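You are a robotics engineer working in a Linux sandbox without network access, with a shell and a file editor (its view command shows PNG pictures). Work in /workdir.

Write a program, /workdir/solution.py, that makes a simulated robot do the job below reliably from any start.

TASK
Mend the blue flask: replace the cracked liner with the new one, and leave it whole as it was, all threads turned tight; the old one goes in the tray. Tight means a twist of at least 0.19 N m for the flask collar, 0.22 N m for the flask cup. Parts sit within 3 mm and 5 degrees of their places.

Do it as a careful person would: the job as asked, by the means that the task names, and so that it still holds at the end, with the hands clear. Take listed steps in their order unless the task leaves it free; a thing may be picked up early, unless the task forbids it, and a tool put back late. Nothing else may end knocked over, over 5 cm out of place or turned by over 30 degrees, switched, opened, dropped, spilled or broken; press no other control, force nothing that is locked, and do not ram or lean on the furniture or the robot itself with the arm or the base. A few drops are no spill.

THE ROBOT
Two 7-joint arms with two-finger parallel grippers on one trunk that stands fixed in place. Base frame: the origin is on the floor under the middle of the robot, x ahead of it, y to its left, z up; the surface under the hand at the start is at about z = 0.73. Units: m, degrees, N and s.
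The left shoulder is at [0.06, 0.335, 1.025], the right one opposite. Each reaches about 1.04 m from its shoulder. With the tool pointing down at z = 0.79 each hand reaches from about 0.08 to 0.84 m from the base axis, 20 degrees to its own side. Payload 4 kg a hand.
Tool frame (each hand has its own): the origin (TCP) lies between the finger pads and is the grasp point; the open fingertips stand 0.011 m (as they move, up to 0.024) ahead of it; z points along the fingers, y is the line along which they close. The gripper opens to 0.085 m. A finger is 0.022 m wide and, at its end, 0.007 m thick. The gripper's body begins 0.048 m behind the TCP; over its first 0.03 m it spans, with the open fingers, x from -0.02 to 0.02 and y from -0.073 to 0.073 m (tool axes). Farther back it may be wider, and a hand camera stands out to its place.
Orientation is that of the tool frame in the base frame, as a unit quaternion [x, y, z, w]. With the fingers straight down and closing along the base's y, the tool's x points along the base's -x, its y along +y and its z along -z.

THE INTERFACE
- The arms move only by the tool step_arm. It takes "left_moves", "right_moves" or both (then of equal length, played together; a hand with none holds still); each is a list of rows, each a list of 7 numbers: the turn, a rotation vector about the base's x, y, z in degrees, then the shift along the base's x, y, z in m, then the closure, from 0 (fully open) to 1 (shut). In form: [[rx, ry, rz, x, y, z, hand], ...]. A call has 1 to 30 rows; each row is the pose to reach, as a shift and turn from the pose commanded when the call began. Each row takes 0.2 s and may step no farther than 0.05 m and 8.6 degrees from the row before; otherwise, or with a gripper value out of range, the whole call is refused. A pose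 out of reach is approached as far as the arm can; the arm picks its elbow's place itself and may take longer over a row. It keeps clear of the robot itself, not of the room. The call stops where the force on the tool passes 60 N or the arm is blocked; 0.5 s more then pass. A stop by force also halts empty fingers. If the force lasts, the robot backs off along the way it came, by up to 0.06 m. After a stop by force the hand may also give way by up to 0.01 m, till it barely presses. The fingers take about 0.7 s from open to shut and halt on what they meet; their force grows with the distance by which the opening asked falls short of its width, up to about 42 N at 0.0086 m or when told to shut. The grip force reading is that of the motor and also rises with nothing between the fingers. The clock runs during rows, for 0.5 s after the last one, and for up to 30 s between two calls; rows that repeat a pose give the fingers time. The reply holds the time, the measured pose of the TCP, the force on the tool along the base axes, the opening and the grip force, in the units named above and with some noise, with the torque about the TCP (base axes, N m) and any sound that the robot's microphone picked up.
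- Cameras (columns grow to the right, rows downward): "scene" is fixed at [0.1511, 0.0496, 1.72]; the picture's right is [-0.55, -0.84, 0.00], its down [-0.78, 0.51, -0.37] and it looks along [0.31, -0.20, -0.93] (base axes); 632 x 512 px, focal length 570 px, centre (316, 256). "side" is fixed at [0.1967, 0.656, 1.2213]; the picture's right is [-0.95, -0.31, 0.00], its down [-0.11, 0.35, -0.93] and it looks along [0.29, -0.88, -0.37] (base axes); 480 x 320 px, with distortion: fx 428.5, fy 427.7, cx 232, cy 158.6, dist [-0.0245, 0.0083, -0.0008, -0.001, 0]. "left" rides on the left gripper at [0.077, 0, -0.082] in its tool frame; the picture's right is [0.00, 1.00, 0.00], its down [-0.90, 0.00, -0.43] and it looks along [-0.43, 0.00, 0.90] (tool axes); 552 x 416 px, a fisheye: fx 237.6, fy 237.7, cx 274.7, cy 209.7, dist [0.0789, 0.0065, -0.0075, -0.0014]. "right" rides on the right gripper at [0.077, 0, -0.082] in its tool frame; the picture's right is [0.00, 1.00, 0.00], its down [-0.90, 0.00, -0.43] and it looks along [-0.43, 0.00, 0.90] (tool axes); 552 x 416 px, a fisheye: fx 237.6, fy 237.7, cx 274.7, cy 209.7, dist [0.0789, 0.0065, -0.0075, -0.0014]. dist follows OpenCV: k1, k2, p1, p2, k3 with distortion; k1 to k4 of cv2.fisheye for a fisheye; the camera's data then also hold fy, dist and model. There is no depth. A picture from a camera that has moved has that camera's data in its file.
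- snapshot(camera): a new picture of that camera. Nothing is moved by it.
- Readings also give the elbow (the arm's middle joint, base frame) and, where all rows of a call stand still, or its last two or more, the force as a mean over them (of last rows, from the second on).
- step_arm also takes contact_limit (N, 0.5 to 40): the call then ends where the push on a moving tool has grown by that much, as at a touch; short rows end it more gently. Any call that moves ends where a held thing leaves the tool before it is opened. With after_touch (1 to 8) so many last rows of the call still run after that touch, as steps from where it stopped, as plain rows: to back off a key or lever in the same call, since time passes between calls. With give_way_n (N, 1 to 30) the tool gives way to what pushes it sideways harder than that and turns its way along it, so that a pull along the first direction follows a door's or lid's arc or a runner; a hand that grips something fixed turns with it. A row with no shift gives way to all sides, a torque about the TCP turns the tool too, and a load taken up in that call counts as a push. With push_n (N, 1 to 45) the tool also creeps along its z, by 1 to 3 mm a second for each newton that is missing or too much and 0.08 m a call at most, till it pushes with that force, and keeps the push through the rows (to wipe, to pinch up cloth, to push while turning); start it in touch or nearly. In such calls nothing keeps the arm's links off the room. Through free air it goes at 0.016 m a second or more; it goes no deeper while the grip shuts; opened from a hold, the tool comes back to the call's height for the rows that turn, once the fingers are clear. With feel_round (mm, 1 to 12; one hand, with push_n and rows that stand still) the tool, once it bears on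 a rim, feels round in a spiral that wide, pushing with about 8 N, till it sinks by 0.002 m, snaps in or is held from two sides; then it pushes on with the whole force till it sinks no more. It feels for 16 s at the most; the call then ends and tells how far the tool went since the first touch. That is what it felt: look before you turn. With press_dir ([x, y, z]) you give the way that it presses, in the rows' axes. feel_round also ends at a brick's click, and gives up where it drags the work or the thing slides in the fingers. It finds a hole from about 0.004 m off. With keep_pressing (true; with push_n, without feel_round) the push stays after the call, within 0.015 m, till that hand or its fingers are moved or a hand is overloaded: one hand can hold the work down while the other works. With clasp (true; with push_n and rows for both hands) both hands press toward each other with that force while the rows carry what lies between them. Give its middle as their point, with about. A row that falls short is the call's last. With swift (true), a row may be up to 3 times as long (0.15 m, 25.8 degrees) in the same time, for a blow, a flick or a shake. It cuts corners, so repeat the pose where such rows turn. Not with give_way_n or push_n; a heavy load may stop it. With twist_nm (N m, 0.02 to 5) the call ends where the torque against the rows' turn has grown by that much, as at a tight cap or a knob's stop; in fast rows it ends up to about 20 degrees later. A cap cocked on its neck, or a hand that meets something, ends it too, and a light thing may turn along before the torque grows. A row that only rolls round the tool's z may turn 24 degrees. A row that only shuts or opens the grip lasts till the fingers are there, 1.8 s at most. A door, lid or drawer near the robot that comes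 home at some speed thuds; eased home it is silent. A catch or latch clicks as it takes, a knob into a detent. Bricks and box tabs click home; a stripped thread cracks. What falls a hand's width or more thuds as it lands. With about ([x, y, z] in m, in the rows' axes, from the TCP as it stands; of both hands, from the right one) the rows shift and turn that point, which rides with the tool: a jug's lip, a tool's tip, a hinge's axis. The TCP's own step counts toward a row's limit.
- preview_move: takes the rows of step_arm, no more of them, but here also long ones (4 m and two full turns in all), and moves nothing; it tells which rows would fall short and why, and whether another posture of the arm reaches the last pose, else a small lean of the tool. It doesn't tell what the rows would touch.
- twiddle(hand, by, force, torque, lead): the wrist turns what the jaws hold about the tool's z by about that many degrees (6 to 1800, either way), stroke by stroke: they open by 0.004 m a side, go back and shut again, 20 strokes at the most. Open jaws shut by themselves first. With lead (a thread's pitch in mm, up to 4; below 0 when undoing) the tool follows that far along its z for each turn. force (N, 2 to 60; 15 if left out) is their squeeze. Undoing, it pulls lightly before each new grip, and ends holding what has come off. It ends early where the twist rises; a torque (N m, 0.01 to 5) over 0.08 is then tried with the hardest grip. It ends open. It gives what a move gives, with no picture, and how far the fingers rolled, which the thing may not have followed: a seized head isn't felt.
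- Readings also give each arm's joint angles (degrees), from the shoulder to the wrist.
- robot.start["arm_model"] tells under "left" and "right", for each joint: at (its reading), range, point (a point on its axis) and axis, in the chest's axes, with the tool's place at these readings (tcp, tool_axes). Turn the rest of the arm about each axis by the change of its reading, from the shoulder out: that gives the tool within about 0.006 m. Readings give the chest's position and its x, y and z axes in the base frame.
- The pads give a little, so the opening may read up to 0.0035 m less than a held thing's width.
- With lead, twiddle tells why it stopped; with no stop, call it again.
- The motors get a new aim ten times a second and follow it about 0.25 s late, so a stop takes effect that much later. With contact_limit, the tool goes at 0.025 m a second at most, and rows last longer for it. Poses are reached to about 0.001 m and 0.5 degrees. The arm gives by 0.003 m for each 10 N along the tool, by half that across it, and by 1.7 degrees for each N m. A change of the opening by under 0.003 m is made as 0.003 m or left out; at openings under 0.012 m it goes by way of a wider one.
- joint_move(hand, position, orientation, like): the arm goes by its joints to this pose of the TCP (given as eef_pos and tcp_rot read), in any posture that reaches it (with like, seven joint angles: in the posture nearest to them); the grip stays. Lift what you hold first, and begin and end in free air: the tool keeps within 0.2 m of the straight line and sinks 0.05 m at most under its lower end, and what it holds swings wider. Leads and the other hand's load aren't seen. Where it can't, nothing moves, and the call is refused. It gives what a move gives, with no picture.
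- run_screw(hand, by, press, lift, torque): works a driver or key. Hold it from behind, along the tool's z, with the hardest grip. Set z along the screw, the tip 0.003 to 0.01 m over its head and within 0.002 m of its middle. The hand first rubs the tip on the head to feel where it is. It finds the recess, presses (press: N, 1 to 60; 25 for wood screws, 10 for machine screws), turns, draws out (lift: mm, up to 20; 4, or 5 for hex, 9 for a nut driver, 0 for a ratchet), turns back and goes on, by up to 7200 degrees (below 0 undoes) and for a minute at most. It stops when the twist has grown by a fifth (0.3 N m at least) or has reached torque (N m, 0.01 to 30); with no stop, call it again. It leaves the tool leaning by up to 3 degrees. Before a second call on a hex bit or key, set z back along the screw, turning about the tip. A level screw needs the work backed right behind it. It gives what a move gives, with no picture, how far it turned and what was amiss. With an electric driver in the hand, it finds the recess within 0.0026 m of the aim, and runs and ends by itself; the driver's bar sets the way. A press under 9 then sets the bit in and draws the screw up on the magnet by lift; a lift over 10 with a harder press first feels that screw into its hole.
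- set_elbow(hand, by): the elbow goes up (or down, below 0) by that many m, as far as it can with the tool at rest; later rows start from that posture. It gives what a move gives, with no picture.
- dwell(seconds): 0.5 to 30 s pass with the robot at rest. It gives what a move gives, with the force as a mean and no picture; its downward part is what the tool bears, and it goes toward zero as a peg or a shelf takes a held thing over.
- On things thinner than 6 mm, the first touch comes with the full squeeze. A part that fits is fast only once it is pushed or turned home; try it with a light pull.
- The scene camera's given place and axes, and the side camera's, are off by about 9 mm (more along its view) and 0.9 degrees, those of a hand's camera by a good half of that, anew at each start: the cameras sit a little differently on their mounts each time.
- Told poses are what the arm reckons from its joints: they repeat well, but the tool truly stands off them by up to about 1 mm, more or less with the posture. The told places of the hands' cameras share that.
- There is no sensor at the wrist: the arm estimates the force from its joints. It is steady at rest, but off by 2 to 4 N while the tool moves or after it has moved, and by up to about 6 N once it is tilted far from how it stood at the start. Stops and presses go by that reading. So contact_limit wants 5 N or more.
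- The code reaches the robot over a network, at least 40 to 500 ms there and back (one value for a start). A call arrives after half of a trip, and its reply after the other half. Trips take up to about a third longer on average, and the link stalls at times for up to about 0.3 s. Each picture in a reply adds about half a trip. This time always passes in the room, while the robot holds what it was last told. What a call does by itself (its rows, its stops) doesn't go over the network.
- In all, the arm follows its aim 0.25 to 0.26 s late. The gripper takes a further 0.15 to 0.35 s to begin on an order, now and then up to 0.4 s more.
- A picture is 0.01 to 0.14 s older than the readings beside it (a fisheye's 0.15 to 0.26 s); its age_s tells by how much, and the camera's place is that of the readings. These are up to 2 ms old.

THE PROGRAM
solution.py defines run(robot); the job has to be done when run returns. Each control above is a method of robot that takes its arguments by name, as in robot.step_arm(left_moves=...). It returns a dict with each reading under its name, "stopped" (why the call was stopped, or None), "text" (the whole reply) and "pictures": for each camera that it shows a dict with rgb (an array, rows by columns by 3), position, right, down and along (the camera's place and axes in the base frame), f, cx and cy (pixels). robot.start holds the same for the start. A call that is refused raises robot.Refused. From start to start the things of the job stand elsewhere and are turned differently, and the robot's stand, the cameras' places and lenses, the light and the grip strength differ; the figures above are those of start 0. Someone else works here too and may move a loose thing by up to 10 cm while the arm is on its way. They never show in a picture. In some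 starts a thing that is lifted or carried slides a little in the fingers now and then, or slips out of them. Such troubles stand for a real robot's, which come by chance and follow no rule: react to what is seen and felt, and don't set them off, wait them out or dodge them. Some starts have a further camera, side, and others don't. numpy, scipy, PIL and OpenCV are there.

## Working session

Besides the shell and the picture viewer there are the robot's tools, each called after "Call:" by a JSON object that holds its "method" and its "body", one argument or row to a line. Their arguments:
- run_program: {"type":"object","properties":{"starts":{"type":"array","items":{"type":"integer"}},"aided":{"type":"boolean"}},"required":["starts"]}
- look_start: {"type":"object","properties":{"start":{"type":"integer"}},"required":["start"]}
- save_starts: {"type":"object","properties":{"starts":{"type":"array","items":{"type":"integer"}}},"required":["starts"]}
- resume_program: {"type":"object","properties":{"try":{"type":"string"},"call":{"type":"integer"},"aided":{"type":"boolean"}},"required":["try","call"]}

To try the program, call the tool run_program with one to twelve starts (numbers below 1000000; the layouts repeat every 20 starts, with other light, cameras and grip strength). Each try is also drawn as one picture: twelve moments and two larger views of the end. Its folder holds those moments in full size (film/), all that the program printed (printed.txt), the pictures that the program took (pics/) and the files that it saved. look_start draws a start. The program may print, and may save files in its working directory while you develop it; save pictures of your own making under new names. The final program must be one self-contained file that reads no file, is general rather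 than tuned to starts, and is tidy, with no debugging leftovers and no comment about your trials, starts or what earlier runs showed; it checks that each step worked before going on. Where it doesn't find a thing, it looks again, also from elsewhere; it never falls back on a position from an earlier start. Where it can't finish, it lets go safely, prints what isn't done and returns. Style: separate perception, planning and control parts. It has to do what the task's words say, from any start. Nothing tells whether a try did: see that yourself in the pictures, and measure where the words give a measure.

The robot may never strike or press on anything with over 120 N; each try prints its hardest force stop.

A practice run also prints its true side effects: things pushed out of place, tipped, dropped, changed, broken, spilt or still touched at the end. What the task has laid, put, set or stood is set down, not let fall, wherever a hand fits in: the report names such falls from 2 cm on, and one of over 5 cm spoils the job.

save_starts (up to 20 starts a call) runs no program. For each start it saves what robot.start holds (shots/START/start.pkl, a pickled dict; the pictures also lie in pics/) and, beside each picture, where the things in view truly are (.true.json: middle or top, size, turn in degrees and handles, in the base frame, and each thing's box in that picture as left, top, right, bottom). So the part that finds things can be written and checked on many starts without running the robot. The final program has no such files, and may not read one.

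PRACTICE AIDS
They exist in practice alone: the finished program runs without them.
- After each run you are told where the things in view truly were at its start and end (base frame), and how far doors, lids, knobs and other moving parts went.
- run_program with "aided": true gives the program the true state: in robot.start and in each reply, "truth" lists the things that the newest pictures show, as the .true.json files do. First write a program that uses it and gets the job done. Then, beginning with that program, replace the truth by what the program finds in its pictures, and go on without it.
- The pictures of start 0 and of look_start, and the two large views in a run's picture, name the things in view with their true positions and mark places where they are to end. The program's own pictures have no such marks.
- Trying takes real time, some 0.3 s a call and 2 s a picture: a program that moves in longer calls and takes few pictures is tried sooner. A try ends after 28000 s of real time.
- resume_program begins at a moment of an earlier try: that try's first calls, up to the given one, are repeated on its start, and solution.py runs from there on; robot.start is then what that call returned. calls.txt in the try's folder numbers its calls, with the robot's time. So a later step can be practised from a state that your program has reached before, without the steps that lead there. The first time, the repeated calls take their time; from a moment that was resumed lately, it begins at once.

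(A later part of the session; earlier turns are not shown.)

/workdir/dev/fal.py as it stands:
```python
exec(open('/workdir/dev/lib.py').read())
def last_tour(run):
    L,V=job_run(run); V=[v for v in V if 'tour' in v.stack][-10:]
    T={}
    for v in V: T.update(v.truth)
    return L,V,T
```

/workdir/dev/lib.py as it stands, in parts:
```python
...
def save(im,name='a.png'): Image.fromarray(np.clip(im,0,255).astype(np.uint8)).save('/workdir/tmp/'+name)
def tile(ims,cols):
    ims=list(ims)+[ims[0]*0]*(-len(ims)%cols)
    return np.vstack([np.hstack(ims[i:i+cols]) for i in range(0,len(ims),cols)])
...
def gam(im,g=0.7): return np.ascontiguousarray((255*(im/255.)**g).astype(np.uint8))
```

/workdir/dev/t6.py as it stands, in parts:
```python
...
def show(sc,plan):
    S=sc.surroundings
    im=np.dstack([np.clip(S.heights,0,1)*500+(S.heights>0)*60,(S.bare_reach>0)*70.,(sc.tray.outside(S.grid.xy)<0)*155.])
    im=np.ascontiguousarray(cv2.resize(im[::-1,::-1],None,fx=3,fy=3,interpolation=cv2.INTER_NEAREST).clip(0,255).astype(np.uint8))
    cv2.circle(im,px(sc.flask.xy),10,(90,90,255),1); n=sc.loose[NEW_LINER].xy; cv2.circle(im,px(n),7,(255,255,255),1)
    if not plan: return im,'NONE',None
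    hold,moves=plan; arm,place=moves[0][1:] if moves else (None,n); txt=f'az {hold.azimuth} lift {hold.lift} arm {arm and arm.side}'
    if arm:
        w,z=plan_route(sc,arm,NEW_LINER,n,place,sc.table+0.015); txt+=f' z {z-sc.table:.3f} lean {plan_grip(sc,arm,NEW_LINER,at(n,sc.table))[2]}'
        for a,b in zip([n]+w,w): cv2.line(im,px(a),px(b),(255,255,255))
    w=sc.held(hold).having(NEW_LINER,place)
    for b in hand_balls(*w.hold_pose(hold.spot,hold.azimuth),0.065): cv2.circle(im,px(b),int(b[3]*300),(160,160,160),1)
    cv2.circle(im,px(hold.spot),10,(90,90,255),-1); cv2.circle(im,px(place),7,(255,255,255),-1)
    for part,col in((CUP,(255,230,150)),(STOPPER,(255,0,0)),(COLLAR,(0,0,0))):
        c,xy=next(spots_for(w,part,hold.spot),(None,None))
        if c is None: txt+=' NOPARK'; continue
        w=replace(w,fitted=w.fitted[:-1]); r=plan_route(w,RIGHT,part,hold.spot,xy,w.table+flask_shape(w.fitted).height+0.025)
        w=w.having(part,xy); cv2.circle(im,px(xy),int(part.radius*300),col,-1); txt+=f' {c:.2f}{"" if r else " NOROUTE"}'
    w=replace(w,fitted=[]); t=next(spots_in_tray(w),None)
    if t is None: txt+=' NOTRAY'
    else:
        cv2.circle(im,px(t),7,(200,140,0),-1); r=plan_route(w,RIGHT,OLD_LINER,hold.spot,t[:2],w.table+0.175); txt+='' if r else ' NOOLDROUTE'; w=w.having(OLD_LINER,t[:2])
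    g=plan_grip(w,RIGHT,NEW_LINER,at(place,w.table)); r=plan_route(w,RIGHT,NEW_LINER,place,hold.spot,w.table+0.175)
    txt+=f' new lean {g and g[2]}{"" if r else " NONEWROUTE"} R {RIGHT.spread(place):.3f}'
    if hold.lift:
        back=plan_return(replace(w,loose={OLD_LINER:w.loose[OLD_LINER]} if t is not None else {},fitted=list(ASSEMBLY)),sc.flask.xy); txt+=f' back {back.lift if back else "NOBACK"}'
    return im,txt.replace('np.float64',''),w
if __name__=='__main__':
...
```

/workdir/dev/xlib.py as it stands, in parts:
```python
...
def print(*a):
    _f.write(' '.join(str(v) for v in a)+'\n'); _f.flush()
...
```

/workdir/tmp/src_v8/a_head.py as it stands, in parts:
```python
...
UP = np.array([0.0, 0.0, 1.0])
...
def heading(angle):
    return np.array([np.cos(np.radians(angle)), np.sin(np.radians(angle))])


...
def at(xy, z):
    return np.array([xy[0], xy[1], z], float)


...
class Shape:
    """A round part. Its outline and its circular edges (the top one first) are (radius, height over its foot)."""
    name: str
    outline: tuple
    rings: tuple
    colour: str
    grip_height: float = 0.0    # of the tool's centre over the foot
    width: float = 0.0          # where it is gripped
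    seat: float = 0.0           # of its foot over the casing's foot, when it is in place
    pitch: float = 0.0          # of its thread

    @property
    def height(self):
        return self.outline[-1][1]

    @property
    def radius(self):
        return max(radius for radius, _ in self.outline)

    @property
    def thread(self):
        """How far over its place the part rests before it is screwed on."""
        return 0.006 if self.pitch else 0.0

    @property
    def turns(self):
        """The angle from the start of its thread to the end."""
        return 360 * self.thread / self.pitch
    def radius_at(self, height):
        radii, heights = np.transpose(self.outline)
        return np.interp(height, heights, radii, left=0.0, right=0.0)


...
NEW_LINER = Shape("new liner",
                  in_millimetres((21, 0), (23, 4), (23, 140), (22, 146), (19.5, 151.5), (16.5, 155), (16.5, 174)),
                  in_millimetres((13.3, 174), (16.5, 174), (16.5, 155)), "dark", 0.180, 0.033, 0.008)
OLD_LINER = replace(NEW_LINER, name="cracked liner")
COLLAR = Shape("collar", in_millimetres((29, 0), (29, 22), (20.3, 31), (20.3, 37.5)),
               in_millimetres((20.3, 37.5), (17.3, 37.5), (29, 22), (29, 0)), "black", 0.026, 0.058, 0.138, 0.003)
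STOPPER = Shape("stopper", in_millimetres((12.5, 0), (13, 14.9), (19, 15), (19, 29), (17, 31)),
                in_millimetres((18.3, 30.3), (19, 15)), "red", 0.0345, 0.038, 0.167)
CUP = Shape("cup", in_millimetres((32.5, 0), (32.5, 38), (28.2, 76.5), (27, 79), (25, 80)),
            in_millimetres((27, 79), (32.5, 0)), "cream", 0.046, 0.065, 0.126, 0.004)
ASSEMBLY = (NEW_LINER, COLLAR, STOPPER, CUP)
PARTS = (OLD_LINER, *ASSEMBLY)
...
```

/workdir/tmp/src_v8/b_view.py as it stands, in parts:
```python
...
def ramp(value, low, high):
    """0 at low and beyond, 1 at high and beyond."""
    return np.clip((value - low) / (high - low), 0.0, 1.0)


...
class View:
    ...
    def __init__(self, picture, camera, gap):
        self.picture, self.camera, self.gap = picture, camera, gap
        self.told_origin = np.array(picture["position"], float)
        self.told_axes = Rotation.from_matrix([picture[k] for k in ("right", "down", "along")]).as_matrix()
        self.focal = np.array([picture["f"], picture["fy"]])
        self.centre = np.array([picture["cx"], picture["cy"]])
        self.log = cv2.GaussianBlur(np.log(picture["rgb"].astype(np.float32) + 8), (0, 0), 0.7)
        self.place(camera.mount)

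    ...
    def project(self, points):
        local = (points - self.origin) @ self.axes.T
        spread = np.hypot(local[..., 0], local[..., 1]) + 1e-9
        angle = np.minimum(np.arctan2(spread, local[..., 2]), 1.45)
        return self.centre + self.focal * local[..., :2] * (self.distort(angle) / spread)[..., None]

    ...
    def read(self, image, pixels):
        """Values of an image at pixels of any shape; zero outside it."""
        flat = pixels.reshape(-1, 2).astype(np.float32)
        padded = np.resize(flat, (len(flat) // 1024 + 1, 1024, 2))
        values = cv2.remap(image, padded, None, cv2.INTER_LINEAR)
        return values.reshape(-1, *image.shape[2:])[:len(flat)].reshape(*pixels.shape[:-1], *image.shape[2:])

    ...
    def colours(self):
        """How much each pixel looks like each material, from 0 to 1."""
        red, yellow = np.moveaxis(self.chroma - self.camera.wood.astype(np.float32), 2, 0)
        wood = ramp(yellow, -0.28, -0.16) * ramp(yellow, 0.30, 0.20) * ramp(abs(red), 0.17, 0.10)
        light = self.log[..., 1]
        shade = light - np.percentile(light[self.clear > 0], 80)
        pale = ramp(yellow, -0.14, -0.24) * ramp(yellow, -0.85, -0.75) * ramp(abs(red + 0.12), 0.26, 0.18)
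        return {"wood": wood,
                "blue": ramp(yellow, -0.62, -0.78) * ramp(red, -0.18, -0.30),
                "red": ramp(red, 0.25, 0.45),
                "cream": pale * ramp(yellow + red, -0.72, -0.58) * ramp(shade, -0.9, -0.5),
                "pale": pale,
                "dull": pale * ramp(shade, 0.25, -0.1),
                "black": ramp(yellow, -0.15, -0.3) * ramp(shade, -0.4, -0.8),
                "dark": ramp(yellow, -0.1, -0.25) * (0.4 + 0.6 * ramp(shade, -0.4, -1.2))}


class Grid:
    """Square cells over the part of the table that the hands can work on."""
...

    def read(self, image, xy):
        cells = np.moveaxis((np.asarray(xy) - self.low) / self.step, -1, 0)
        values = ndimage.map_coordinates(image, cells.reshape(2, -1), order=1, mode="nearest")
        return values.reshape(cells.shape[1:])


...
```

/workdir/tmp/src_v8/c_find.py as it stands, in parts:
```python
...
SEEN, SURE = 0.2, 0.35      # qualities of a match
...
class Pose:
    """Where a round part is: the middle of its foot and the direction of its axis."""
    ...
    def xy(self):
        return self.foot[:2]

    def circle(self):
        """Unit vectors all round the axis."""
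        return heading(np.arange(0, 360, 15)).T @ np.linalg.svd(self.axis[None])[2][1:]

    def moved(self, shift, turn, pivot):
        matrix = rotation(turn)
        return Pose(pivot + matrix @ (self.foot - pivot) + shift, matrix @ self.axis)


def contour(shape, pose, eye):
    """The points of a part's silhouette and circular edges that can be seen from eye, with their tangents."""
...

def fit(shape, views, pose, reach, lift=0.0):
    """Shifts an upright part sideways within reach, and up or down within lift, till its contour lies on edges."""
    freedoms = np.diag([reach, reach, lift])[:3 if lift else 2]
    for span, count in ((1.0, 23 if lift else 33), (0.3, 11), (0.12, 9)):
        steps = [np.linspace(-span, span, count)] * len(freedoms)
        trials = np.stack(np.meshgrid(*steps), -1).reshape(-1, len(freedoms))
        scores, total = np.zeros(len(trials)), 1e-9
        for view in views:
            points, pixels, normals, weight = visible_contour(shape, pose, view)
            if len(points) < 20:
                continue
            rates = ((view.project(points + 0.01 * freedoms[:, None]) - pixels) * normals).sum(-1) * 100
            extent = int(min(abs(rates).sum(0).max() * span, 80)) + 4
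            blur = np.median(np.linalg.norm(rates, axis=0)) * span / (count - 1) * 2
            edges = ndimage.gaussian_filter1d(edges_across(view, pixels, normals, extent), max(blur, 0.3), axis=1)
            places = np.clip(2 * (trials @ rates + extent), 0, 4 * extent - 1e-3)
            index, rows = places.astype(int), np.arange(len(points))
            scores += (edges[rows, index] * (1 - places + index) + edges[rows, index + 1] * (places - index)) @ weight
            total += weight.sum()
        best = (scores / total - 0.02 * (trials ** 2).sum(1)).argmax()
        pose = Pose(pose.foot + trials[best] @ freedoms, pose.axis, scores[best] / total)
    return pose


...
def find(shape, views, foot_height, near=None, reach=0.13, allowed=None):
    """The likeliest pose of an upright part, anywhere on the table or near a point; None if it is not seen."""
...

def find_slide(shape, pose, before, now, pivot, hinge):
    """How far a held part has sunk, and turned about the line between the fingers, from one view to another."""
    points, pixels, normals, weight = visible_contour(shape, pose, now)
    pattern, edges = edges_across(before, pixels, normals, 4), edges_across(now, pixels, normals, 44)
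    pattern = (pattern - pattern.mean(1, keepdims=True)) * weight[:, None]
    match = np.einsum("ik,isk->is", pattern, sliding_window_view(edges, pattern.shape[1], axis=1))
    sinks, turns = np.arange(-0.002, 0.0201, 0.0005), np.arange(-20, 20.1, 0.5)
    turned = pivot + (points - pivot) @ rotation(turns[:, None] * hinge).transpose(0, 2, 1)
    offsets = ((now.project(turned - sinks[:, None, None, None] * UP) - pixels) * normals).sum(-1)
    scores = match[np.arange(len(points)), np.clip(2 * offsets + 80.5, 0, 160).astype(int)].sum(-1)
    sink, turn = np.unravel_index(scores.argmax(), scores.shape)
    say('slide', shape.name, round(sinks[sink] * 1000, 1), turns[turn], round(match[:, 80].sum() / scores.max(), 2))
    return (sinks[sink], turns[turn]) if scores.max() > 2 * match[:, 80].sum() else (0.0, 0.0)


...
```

View /workdir/tmp/m.png

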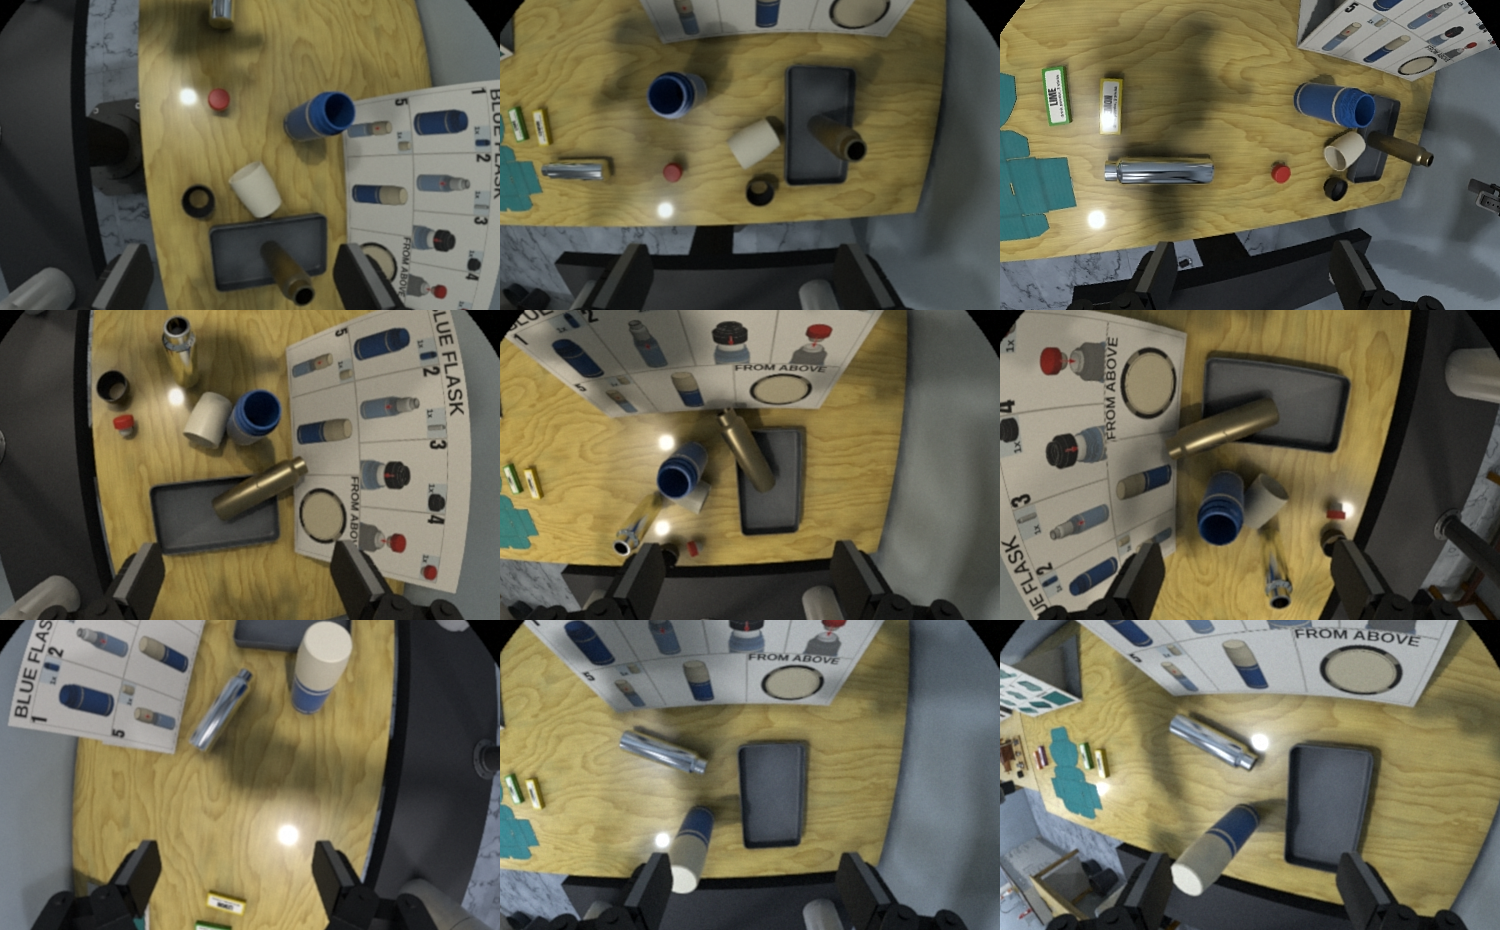

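```bash
cd /workdir && python - <<'E'
import json,glob
c=json.loads(open('runs/045_start4000/calls.jsonl').readline())
m=c['reply']['arm_model']
for h in m:
    print(h,json.dumps(m[h])[:1500])
E
grep -l preview_move runs/*/calls.txt | head; grep -h -m3 preview runs/00[2-9]*/printed.txt | cut -c1-600 | head -8; grep -h '"preview_move"' runs/00*/calls.jsonl | head -3 | cut -c1-900; for r in 4000 4001 4010 4012; do python - $r <<'E'
import json,sys,numpy as np
for l in open(f'runs/045_start{sys.argv[1]}/calls.jsonl'):
    c=json.loads(l)
    if c['call']=='step_arm' and ('short' in c['reply']['text'] or 'reach' in c['reply']['text']):
        r=c['reply']; print(sys.argv[1],c['n'],c['stack'][-4:],r['right_eef_pos'],r['right_joint angles'],[t for t in r['text'].split('\n') if 'short' in t or 'reach' in t][0][:300])
E
done
```

```text
left {"at": [17.2, 21.0, -21.43, 70.71, 7.45, 89.67, 142.7], "range": [[-175.0, 175.0], [-126.0, 126.0], [-175.0, 175.0], [2.0, 145.0], [-175.0, 175.0], [-117.0, 117.0], [-175.0, 175.0]], "point": [[0.06, 0.33, -0.1284], [0.0616, 0.3351, 0.0], [0.1355, 0.3189, 0.1964], [0.2037, 0.2916, 0.3936], [0.3655, 0.1601, 0.3931], [0.4496, 0.0956, 0.3924], [0.4493, 0.0954, 0.225]], "axis": [[0.0, 0.0, -1.0], [0.2957, 0.9553, 0.0], [0.3424, -0.106, 0.9336], [0.6011, 0.7884, -0.131], [0.7947, -0.607, -0.0065], [0.607, 0.7947, -0.0013], [-0.0013, -0.0006, -1.0]], "slides": [false, false, false, false, false, false, false], "tcp": [0.4491, 0.0953, 0.0829], "tool_axes": [[-1.0, 0.0013, 0.0013], [0.0013, 1.0, -0.0006], [-0.0013, -0.0006, -1.0]]}
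right {"at": [-29.0, 16.29, -64.78, 80.52, 14.6, 92.2, 145.54], "range": [[-175.0, 175.0], [-126.0, 126.0], [-175.0, 175.0], [2.0, 145.0], [-175.0, 175.0], [-117.0, 117.0], [-175.0, 175.0]], "point": [[0.06, -0.33, -0.1284], [0.0574, -0.3347, 0.0], [0.1059, -0.3689, 0.2019], [0.154, -0.3924, 0.4055], [0.3226, -0.2701, 0.4155], [0.41, -0.2104, 0.4198], [0.4099, -0.2098, 0.2523]], "axis": [[0.0, 0.0, 1.0], [0.4848, 0.8746, 0.0], [-0.2453, 0.136, -0.9599], [-0.5529, 0.7937, 0.2537], [-0.8258, -0.5625, -0.0403], [-0.563, 0.8265, 0.0019], [-0.0005, -0.0027, 1.0]], "slides": [false, false, false, false, false, false, false], "tcp": [0.41, -0.2094, 0.1103], "tool_axes": [[-1.0, 0.0035, -0.0005], [0.0035, 1.0, 0.0027], [0.0005, 0.0027, -1.0]]}
4000 181 ['bring', 'go', 'move', 'call'] [0.4672, 0.0175, 0.9921] [47.9, 56.6, 5.4, 31.7, 8.4, 117.1, 26.9] right hand out of reach, approached as far as the arm can: row 1 (row 1: joint 6 at its end (1 is at the shoulder); short by 0.021 m and 2.0 degrees)
4001 208 ['bring', 'go', 'move', 'call'] [0.4378, 0.1099, 1.1395] [46.4, 47.5, -14.1, 17.0, 10.0, 117.8, -19.4] right hand out of reach, approached as far as the arm can: row 4 (row 4: joint 6 at its end (1 is at the shoulder); short by 0.005 m and 7.0 degrees)
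4010 216 ['bring', 'go', 'move', 'call'] [0.273, 0.1909, 1.1404] [68.4, 43.8, 0.0, 23.7, 1.5, 116.0, 20.9] right hand out of reach, approached as far as the arm can: row 4 (row 4: the arm would meet the other arm; short by 0.003 m and 5.0 degrees)
4010 239 ['bring', 'go', 'move', 'call'] [0.5074, -0.125, 1.1347] [29.9, 37.2, 16.5, 39.2, -9.7, 117.1, 2.5] right hand out of reach, approached as far as the arm can: row 3 (row 3: joint 6 at its end (1 is at the shoulder); short by 0.017 m and 6.0 degrees)
4012 233 ['bring', 'go', 'move', 'call'] [0.4737, 0.1208, 1.0002] [72.2, 51.2, 35.3, 45.8, 0.1, 90.1, -92.4] right hand out of reach, approached as far as the arm can: row 15 (row 15: the arm would meet the other arm; short by 0.002 m and 8.0 degrees)
4012 234 ['bring', 'go', 'move', 'call'] [0.4736, 0.1208, 1.0004] [72.2, 51.2, 35.2, 45.8, 0.1, 90.0, -92.4] right hand out of reach, approached as far as the arm can: row 1 (row 1: the arm would meet the other arm; short by 0.021 m and 2.0 degrees)
4012 235 ['bring', 'go', 'move', 'call'] [0.4736, 0.1208, 1.0003] [72.2, 51.2, 35.2, 45.8, 0.1, 90.0, -92.4] right hand out of reach, approached as far as the arm can: row 1 (row 1: the arm would meet the other arm; short by 0.018 m and 0.0 degrees)
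4012 236 ['bring', 'go', 'move', 'call'] [0.4736, 0.1208, 1.0003] [72.2, 51.2, 35.2, 45.8, 0.1, 90.0, -92.4] right hand out of reach, approached as far as the arm can: row 1 (row 1: the arm would meet the other arm; short by 0.018 m and 0.0 degrees)grep: runs/00*/calls.jsonl: No such file or directory
```

```bash
cd /workdir && cp -r src tmp/src_v8b && python - <<'E'
import re
def sub(f,a,b):
    s=open(f).read(); assert s.count(a)==1,(f,a,s.count(a)); open(f,'w').write(s.replace(a,b))
A='src/a_head.py'
sub(A,'''    pitch: float = 0.0          # of its thread
''','''    pitch: float = 0.0          # of its thread
    tilts: tuple = ()           # of its axis, at which it comes to rest when it has fallen over
    waist: float = 0.0          # how far from its foot it is gripped then
    skin: str = ""              # its colour there
''')
sub(A,'''"dark", 0.180, 0.033, 0.008)
OLD_LINER = replace(NEW_LINER, name="cracked liner")''','''"dark", 0.180, 0.033, 0.008,
                  tilts=(90, 78, 101), waist=0.105, skin="pale")
OLD_LINER = replace(NEW_LINER, name="cracked liner", skin="wood")''')
sub(A,'''"black", 0.026, 0.058, 0.138, 0.003)''','''"black", 0.026, 0.058, 0.138, 0.003,
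               tilts=(90, 119, 180), waist=0.021, skin="black")''')
sub(A,'''"red", 0.0345, 0.038, 0.167)''','''"red", 0.0345, 0.038, 0.167,
                tilts=(60, 90, 180), waist=0.022, skin="red")''')
sub(A,'''"cream", 0.046, 0.065, 0.126, 0.004)''','''"cream", 0.046, 0.065, 0.126, 0.004,
            tilts=(95, 180), waist=0.028, skin="pale")''')
E
cat > dev/fal2.py <<'E'
exec(open('/workdir/dev/fal.py').read())
RUNS=['045_start%d'%k for k in (4000,4001,4005,4007,4010,4015,4019)]
def cases():
    for r in RUNS:
        L,V,T=last_tour(r)
        for p in PARTS:
            t=T.get(p.name)
            if t and t.get('tilt',0)>20: yield r,V,T,p,t
if __name__=='__main__':
    ims=[]
    for r,V,T,p,t in cases():
        c=np.array(t['centre']); rad=0.6*p.radius
        pts=c+np.array([[0,0,0],[rad,0,0],[-rad,0,0],[0,rad,0],[0,-rad,0]])
        ch=[];col={}
        for v in V:
            u=v.project(pts); ok=v.read(v.clear,u)>.5
            ch+=list((v.read(v.chroma,u)-v.camera.wood)[ok])
            for k in v.colours: col.setdefault(k,[]).extend(v.read(v.colours[k],u)[ok])
        print(r,p.name,t['centre'],t['tilt'],len(ch),np.median(ch,0),{k:round(float(np.mean(x)),2) for k,x in col.items()})
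        v=min((v for v in V if v.read(v.clear,v.project(c[None]))[0]>.5),key=lambda v:np.linalg.norm(v.origin-c))
        u=v.project(c); h=70 if p.height>.1 else 35
        ims.append(cv2.resize(cv2.getRectSubPix(gam(v.picture['rgb']),(2*h,2*h),tuple(map(float,u))),(210,210),interpolation=cv2.INTER_CUBIC))
    save(tile(ims,7),'m.png')
E
python dev/fal2.py
```

```text
045_start4000 new liner [0.461, 0.233, 0.752] 89 49 [-0.19 -0.56] {'wood': 0.05, 'blue': 0.0, 'red': 0.0, 'cream': 0.17, 'pale': 0.96, 'dull': 0.82, 'black': 0.09, 'dark': 0.41}
045_start4000 collar [0.39, -0.174, 0.748] 180 48 [-0.06 -0.3 ] {'wood': 0.28, 'blue': 0.0, 'red': 0.0, 'cream': 0.07, 'pale': 0.79, 'dull': 0.79, 'black': 0.67, 'dark': 0.75}
045_start4000 cup [0.492, -0.165, 0.763] 97 50 [-0.09 -0.41] {'wood': 0.0, 'blue': 0.0, 'red': 0.0, 'cream': 0.98, 'pale': 1.0, 'dull': 0.36, 'black': 0.04, 'dark': 0.41}
045_start4001 stopper [0.558, -0.171, 0.747] 60 50 [ 0.67 -0.38] {'wood': 0.0, 'blue': 0.0, 'red': 0.82, 'cream': 0.14, 'pale': 0.14, 'dull': 0.12, 'black': 0.73, 'dark': 0.74}
045_start4010 collar [0.456, 0.155, 0.748] 180 50 [-0.06 -0.31] {'wood': 0.26, 'blue': 0.0, 'red': 0.0, 'cream': 0.06, 'pale': 0.8, 'dull': 0.8, 'black': 0.7, 'dark': 0.78}
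045_start4010 stopper [0.312, 0.016, 0.747] 60 50 [ 0.69 -0.32] {'wood': 0.0, 'blue': 0.22, 'red': 0.67, 'cream': 0.0, 'pale': 0.0, 'dull': 0.0, 'black': 0.84, 'dark': 0.86}
045_start4010 cup [0.201, -0.073, 0.762] 97 37 [-0.08 -0.38] {'wood': 0.01, 'blue': 0.0, 'red': 0.0, 'cream': 0.97, 'pale': 1.0, 'dull': 0.24, 'black': 0.03, 'dark': 0.41}
045_start4015 new liner [0.526, 0.018, 0.752] 91 50 [-0.17 -0.52] {'wood': 0.0, 'blue': 0.0, 'red': 0.0, 'cream': 0.3, 'pale': 1.0, 'dull': 0.91, 'black': 0.19, 'dark': 0.46}
045_start4019 cracked liner [0.496, -0.148, 0.774] 77 50 [-0.05 -0.25] {'wood': 0.25, 'blue': 0.22, 'red': 0.0, 'cream': 0.42, 'pale': 0.7, 'dull': 0.61, 'black': 0.46, 'dark': 0.62}
045_start4019 collar [0.252, 0.06, 0.748] 180 45 [-0.05 -0.3 ] {'wood': 0.42, 'blue': 0.0, 'red': 0.0, 'cream': 0.02, 'pale': 0.63, 'dull': 0.63, 'black': 0.57, 'dark': 0.65}
045_start4019 stopper [0.267, -0.011, 0.747] 60 49 [ 0.61 -0.32] {'wood': 0.02, 'blue': 0.0, 'red': 0.69, 'cream': 0.13, 'pale': 0.22, 'dull': 0.22, 'black': 0.7, 'dark': 0.77}
045_start4019 cup [0.42, -0.022, 0.763] 97 45 [-0.1 -0.4] {'wood': 0.0, 'blue': 0.08, 'red': 0.0, 'cream': 0.82, 'pale': 0.94, 'dull': 0.68, 'black': 0.2, 'dark': 0.49}
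```

View /workdir/tmp/m.png

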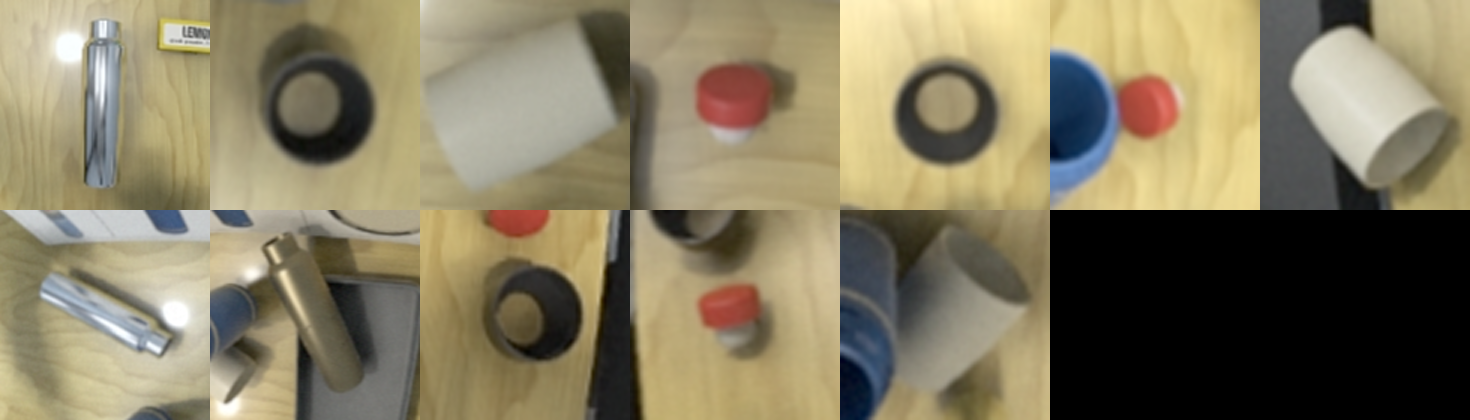

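```bash
cd /workdir && python - <<'E'
def sub(f,a,b):
    s=open(f).read(); assert s.count(a)==1,(f,a,s.count(a)); open(f,'w').write(s.replace(a,b))
A='src/a_head.py'; B='src/b_view.py'; C='src/c_find.py'
sub(A,'waist=0.105, skin="pale"','waist=0.105, skin="silver"')
sub(A,'skin="wood"','skin="bronze"')
sub(A,'waist=0.028, skin="pale"','waist=0.028, skin="cream"')
sub(B,'''                "pale": pale,
''','''                "pale": pale,
                "silver": pale * ramp(yellow, -0.3, -0.42),
                "bronze": ramp(yellow, -0.45, -0.33) * ramp(yellow, 0.05, -0.08) * ramp(red, 0.25, 0.15),
''')
sub(C,'''def fit(shape, views, pose, reach, lift=0.0):
    """Shifts an upright part sideways within reach, and up or down within lift, till its contour lies on edges."""
    freedoms = np.diag([reach, reach, lift])[:3 if lift else 2]
    for span, count in ((1.0, 23 if lift else 33), (0.3, 11), (0.12, 9)):
        steps = [np.linspace(-span, span, count)] * len(freedoms)
''','''def fit(shape, views, pose, reach, lift=0.0, swing=0.0):
    """Moves a part till its contour lies on edges: sideways within reach, up or down within lift, round within swing."""
    shifts = np.diag([reach, reach, lift, 0.0, 0.0, 0.0])[:3 if lift else 2]
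    swings = np.pad(swing * pose.circle()[[0, 6]], ((0, 0), (3, 0)))[:2 if swing else 0]
    freedoms = np.vstack([shifts, swings])
    stages = {2: ((1.0, 33), (0.3, 11), (0.12, 9)), 3: ((1.0, 23), (0.3, 11), (0.12, 9)),
              5: ((1.0, 5), (0.6, 5), (0.3, 5), (0.15, 3))}
    for span, count in stages[len(freedoms)]:
        middle = pose.along(shape.height / 2)
        steps = [np.linspace(-span, span, count)] * len(freedoms)
''')
sub(C,'''            rates = ((view.project(points + 0.01 * freedoms[:, None]) - pixels) * normals).sum(-1) * 100
''','''            motions = freedoms[:, None, :3] + np.cross(np.radians(freedoms[:, None, 3:]), points - middle)
            rates = ((view.project(points + 0.01 * motions) - pixels) * normals).sum(-1) * 100
''')
sub(C,'''        pose = Pose(pose.foot + trials[best] @ freedoms, pose.axis, scores[best] / total)
''','''        pose = replace(pose.moved(*np.split(trials[best] @ freedoms, 2), middle), quality=scores[best] / total)
''')
sub(C,'''    def circle(self):''','''    @property
    def tilt(self):
        return np.degrees(np.arctan2(np.hypot(*self.axis[:2]), self.axis[2]))

    def along(self, height):
        """Points on the axis."""
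        return self.foot + np.multiply.outer(height, self.axis)

    def circle(self):''')
sub(C,'''def find_slide(''','''def resting(shape, xy, ground, tilt, azimuth):
    """The pose of a part on the ground with its middle over a point and its axis tilted toward an azimuth."""
    sin, cos = np.sin(np.radians(tilt)), np.cos(np.radians(tilt))
    axis, clearance = at(sin * heading(azimuth), cos), max(r * sin - h * cos for r, h in shape.outline)
    return Pose(at(xy - shape.height / 2 * axis[:2], ground + clearance), axis)


def skin_points(shape, pose):
    """Points just under the surface of a part, round its waist."""
    heights = shape.waist + shape.height * np.array([-0.2, 0.0, 0.2])
    return np.concatenate([pose.along(h) + 0.85 * shape.radius_at(h) * pose.circle() for h in heights])


def judge_fallen(shape, views, pose):
    """The pose of a fallen part close to a guess; its quality tells how well the views bear it out."""
    pose = fit(replace(shape, rings=tuple({*shape.rings, shape.outline[0]})), views, pose, 0.006, 0.005, 10.0)
    pixels = [view.project(skin_points(shape, pose)) for view in views]
    votes = sum(view.read(view.colours[shape.skin] * view.clear, p).sum() for view, p in zip(views, pixels))
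    seen = sum(view.read(view.clear, p).sum() for view, p in zip(views, pixels))
    say('  skin', shape.name, round(pose.quality, 2), round(votes / (seen + 10), 2))
    return replace(pose, quality=pose.quality * ramp(votes / (seen + 10), 0.1, 0.5))


def seen_from_above(views, grid, height, colour):
    """Per cell at a height, mainly from the steepest views: the edges as doubled angles, and the share of a colour."""
    edges, share, total = 0.0, 0.0, 1e-3
    for view in views:
        points = grid.points(height)
        pixels, sight = view.project(points), view.origin - points
        weight = cv2.erode(view.read(view.clear, pixels), np.ones((3, 3))) * (sight[..., 2] ** 2 / (sight ** 2).sum(2)) ** 4
        down, across = np.gradient(view.read(view.tones, pixels), axis=(0, 1))
        edges = edges + weight * ((down + 1j * across) ** 2).sum(2) / ((down ** 2 + across ** 2).sum(2) + 25)
        share, total = share + weight * view.read(view.colours[colour], pixels), total + weight
    return edges / total, share / total


def find_fallen(shape, views, table, allowed):
    """The likeliest pose of a part that lies on its side or stands on its head; None if it is not seen."""
    grid, guesses = Grid(0.002), []
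    for tilt in shape.tilts:
        height = resting(shape, np.zeros(2), table, tilt, 0).along(shape.height / 2)[2]
        edges, colour = seen_from_above(views, grid, height, shape.skin)
        azimuths, scores = np.arange(0, 360 if tilt < 180 else 1, 10), []
        for azimuth in azimuths:
            pose = resting(shape, np.zeros(2), table, tilt, azimuth)
            points, tangents = contour(shape, pose, 2 * UP)
            normals = (tangents[:, 1] - 1j * tangents[:, 0]) ** 2
            rim = grid.gather(edges.real, points, normals.real) + grid.gather(edges.imag, points, normals.imag)
            scores.append(np.maximum(rim, 0) * grid.gather(colour, skin_points(shape, pose), 1.0))
        scores = np.array(scores) * allowed(grid.xy)
        peaks = (scores == ndimage.maximum_filter(scores, (9, 21, 21), mode="wrap")) & (scores > 0.5 * scores.max())
        guesses += [(scores[k, i, j], resting(shape, grid.xy[i, j], table, tilt, azimuths[k]))
                    for k, i, j in np.argwhere(peaks)]
    guesses.sort(key=lambda guess: -guess[0])
    found = [judge_fallen(shape, views, pose) for _, pose in guesses[:6]]
    say('fallen', shape.name, [(round(g[0], 2), round(p.quality, 2), p.along(shape.height / 2).round(3).tolist(), round(p.tilt), round(np.degrees(np.arctan2(p.axis[1], p.axis[0])))) for g, p in zip(guesses, found)])
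    return max((pose for pose in found if pose.quality > SEEN), key=lambda pose: pose.quality, default=None)


def find_slide(''')
sub(B,'''    def read(self, image, xy):
        cells = np.moveaxis''','''    def gather(self, image, offsets, weights):
        """For each cell, the weighted mean of an image round about these offsets from it."""
        half = int(abs(offsets[:, :2]).max() / self.step) + 4
        kernel = np.zeros((2 * half + 1,) * 2, np.float32)
        np.add.at(kernel, tuple((offsets[:, :2].T / self.step + half).round().astype(int)), weights / len(offsets))
        return cv2.filter2D(image.astype(np.float32), -1, cv2.GaussianBlur(kernel, (0, 0), 0.8))

    def read(self, image, xy):
        cells = np.moveaxis''')
E
cat > dev/fal3.py <<'E'
__name__='x'
exec(open('/workdir/dev/fal2.py').read())
say=lambda *a: print(*[str(x).replace('np.float64','').replace('np.float32','') for x in a]) if a[0]=='fallen' else None
ims=[]
for r,V,T,p,t in cases():
    t0=time.time(); print('==',r,p.name,t['centre'],t['tilt'])
    f=find_fallen(p,V,V[0].table,lambda xy:np.ones(xy.shape[:-1],bool)); t1=time.time()
    u=find(p,V,V[0].table)
    print('   ->',f and (round(f.quality,2),((f.along(p.height/2)-t['centre'])*1000).round(1),round(f.tilt)),'upright',u and round(u.quality,2),f'{t1-t0:.1f}s')
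    c=np.array(t['centre'])
    v=min((v for v in V if v.read(v.clear,v.project(c[None]))[0]>.5),key=lambda v:np.linalg.norm(v.origin-c))
    u=v.project(c); h=70 if p.height>.1 else 35; im=gam(v.picture['rgb'])
    im=cv2.resize(cv2.getRectSubPix(im,(2*h,2*h),tuple(map(float,u))),(210,210),interpolation=cv2.INTER_CUBIC)
    if f:
        for a in ((v.project(contour(p,f,v.origin)[0])-u)*105/h+104.5).round().astype(int):
            if 0<=min(a) and max(a)<210: im[a[1],a[0]]=(0,255,0)
    ims.append(im)
save(tile(ims,6),'m.png')
E
python dev/fal3.py
```

```text
== 045_start4000 new liner [0.461, 0.233, 0.752] 89
fallen new liner [((0.3), (0.14), [0.195, 0.364, 0.749], 84, 85), ((0.28), (0.25), [0.465, 0.231, 0.762], 97, 89), ((0.28), (0.17), [0.49, -0.25, 0.764], 101, -178), ((0.27), (0.28), [0.46, 0.233, 0.751], 90, 85), ((0.27), (0.18), [0.491, -0.249, 0.768], 89, 180), ((0.27), (0.1), [0.195, 0.357, 0.75], 90, -90)]
   -> (np.float64(0.28), array([-1. ,  0. , -0.5]), 90) upright 0.32 6.8s
== 045_start4000 collar [0.39, -0.174, 0.748] 180
fallen collar [((0.56), (0.47), [0.39, -0.175, 0.747], 178, 0), ((0.22), (0.35), [0.385, -0.175, 0.75], 131, -170), ((0.18), (0.11), [0.191, 0.409, 0.76], 90, 1), ((0.18), (0.19), [0.391, -0.174, 0.762], 123, 44), ((0.18), (0.25), [0.393, -0.178, 0.752], 118, -55), ((0.17), (0.16), [0.427, -0.251, 0.756], 126, 138)]
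   -> (np.float64(0.47), array([ 0.1, -0.9, -0.5]), 178) upright 0.21 4.8s
== 045_start4000 cup [0.492, -0.165, 0.763] 97
fallen cup [((0.42), (0.17), [0.728, -0.336, 0.771], 173, -13), ((0.4), (0.14), [0.498, -0.176, 0.774], 174, -76), ((0.33), (0.53), [0.492, -0.166, 0.763], 95, -60), ((0.32), (0.19), [0.741, -0.36, 0.767], 174, -104), ((0.3), (0.37), [0.491, -0.162, 0.76], 81, 113), ((0.26), (0.1), [0.844, 0.424, 0.771], 171, 122)]
   -> (np.float64(0.53), array([ 0. , -0.8,  0.2]), 95) upright None 3.1s
== 045_start4001 stopper [0.558, -0.171, 0.747] 60
fallen stopper [((0.34), (0.3), [0.559, -0.17, 0.747], 178, -135), ((0.23), (0.23), [0.566, -0.171, 0.746], 59, 170), ((0.21), (0.38), [0.557, -0.17, 0.747], 63, -6), ((0.2), (0.03), [0.897, -0.323, 0.747], 168, -38), ((0.18), (0.31), [0.555, -0.169, 0.747], 75, -7), ((0.15), (0.26), [0.566, -0.171, 0.75], 99, 172)]
   -> (np.float64(0.38), array([-1.1,  1. ,  0.4]), 63) upright 0.25 4.3s
== 045_start4010 collar [0.456, 0.155, 0.748] 180
fallen collar [((0.53), (0.45), [0.456, 0.154, 0.749], 178, -90), ((0.21), (0.29), [0.452, 0.152, 0.752], 132, -164), ((0.21), (0.11), [0.197, 0.404, 0.76], 90, -4), ((0.2), (0.26), [0.46, 0.154, 0.753], 134, 8), ((0.19), (0.14), [0.201, 0.398, 0.756], 90, -177), ((0.18), (0.09), [0.2, 0.356, 0.757], 87, 180)]
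   -> (np.float64(0.45), array([ 0. , -1.2,  0.6]), 178) upright None 4.6s
== 045_start4010 stopper [0.312, 0.016, 0.747] 60
fallen stopper [((0.29), (0.24), [0.314, 0.017, 0.748], 174, -135), ((0.19), (0.19), [0.321, 0.023, 0.747], 66, -135), ((0.18), (0.33), [0.313, 0.015, 0.747], 65, 37), ((0.1), (0.23), [0.315, 0.018, 0.744], 86, -137), ((0.09), (0.21), [0.317, 0.019, 0.75], 94, 30)]
   -> (np.float64(0.33), array([ 0.9, -0.9,  0.4]), 65) upright 0.27 4.0s
== 045_start4010 cup [0.201, -0.073, 0.762] 97
fallen cup [((0.45), (0.12), [0.195, -0.063, 0.771], 180, 0), ((0.45), (0.16), [0.684, -0.307, 0.771], 166, -26), ((0.34), (0.19), [0.693, -0.33, 0.77], 175, -90), ((0.26), (0.13), [0.679, -0.209, 0.771], 177, -27), ((0.24), (0.58), [0.2, -0.072, 0.762], 95, 130), ((0.22), (0.18), [0.688, -0.318, 0.764], 93, -121)]
   -> (np.float64(0.58), array([-1.2,  1.2, -0.5]), 95) upright None 3.3s
== 045_start4015 new liner [0.526, 0.018, 0.752] 91
fallen new liner [((0.33), (0.19), [0.183, 0.376, 0.755], 87, 88), ((0.31), (0.19), [0.184, 0.414, 0.755], 84, 85), ((0.3), (0.15), [0.186, 0.349, 0.756], 95, -90), ((0.3), (0.15), [0.189, 0.363, 0.763], 93, 93), ((0.28), (0.16), [0.186, 0.415, 0.753], 95, -90), ((0.28), (0.17), [0.185, 0.25, 0.756], 90, -90)]
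   -> None upright None 6.1s
== 045_start4019 cracked liner [0.496, -0.148, 0.774] 77
fallen cracked liner [((0.25), (0.13), [0.232, 0.441, 0.753], 88, -90), ((0.24), (0.21), [0.477, -0.157, 0.769], 102, -155), ((0.24), (0.14), [0.234, 0.408, 0.749], 88, -90), ((0.23), (0.16), [0.234, 0.404, 0.748], 86, 87), ((0.23), (0.16), [0.234, 0.384, 0.749], 88, -90), ((0.23), (0.14), [0.238, 0.409, 0.763], 101, -96)]
   -> (np.float64(0.21), array([-18.9,  -9.1,  -4.6]), 102) upright 0.34 6.9s
== 045_start4019 collar [0.252, 0.06, 0.748] 180
fallen collar [((0.3), (0.42), [0.25, 0.06, 0.747], 178, 45), ((0.25), (0.17), [0.329, -0.152, 0.741], 175, 56), ((0.23), (0.17), [0.503, -0.223, 0.745], 180, 0), ((0.2), (0.12), [0.33, -0.227, 0.744], 174, 104), ((0.2), (0.11), [0.191, 0.41, 0.759], 91, 2), ((0.19), (0.34), [0.245, 0.059, 0.752], 125, -168)]
   -> (np.float64(0.42), array([-2.1,  0. , -1.4]), 178) upright 0.21 4.7s
== 045_start4019 stopper [0.267, -0.011, 0.747] 60
fallen stopper [((0.3), (0.27), [0.262, -0.01, 0.746], 176, -135), ((0.21), (0.33), [0.266, -0.012, 0.747], 64, 92), ((0.17), (0.22), [0.262, 0.007, 0.746], 63, -72), ((0.17), (0.23), [0.266, -0.007, 0.751], 95, 105), ((0.16), (0.04), [0.815, -0.264, 0.746], 180, 0), ((0.14), (0.22), [0.264, -0.005, 0.749], 94, -80)]
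   -> (np.float64(0.33), array([-1. , -1. ,  0.4]), 64) upright 0.29 3.9s
== 045_start4019 cup [0.42, -0.022, 0.763] 97
fallen cup [((0.34), (0.17), [0.604, -0.203, 0.77], 174, -14), ((0.21), (0.21), [0.612, -0.22, 0.762], 92, -3), ((0.18), (0.21), [0.42, -0.019, 0.767], 167, 34), ((0.18), (0.03), [0.25, 0.371, 0.77], 180, 0), ((0.18), (0.19), [0.608, -0.211, 0.766], 97, -123), ((0.18), (0.17), [0.604, -0.224, 0.766], 96, 90)]
   -> (np.float64(0.21), array([-0.4,  2.7,  3.6]), 167) upright None 3.3s
```

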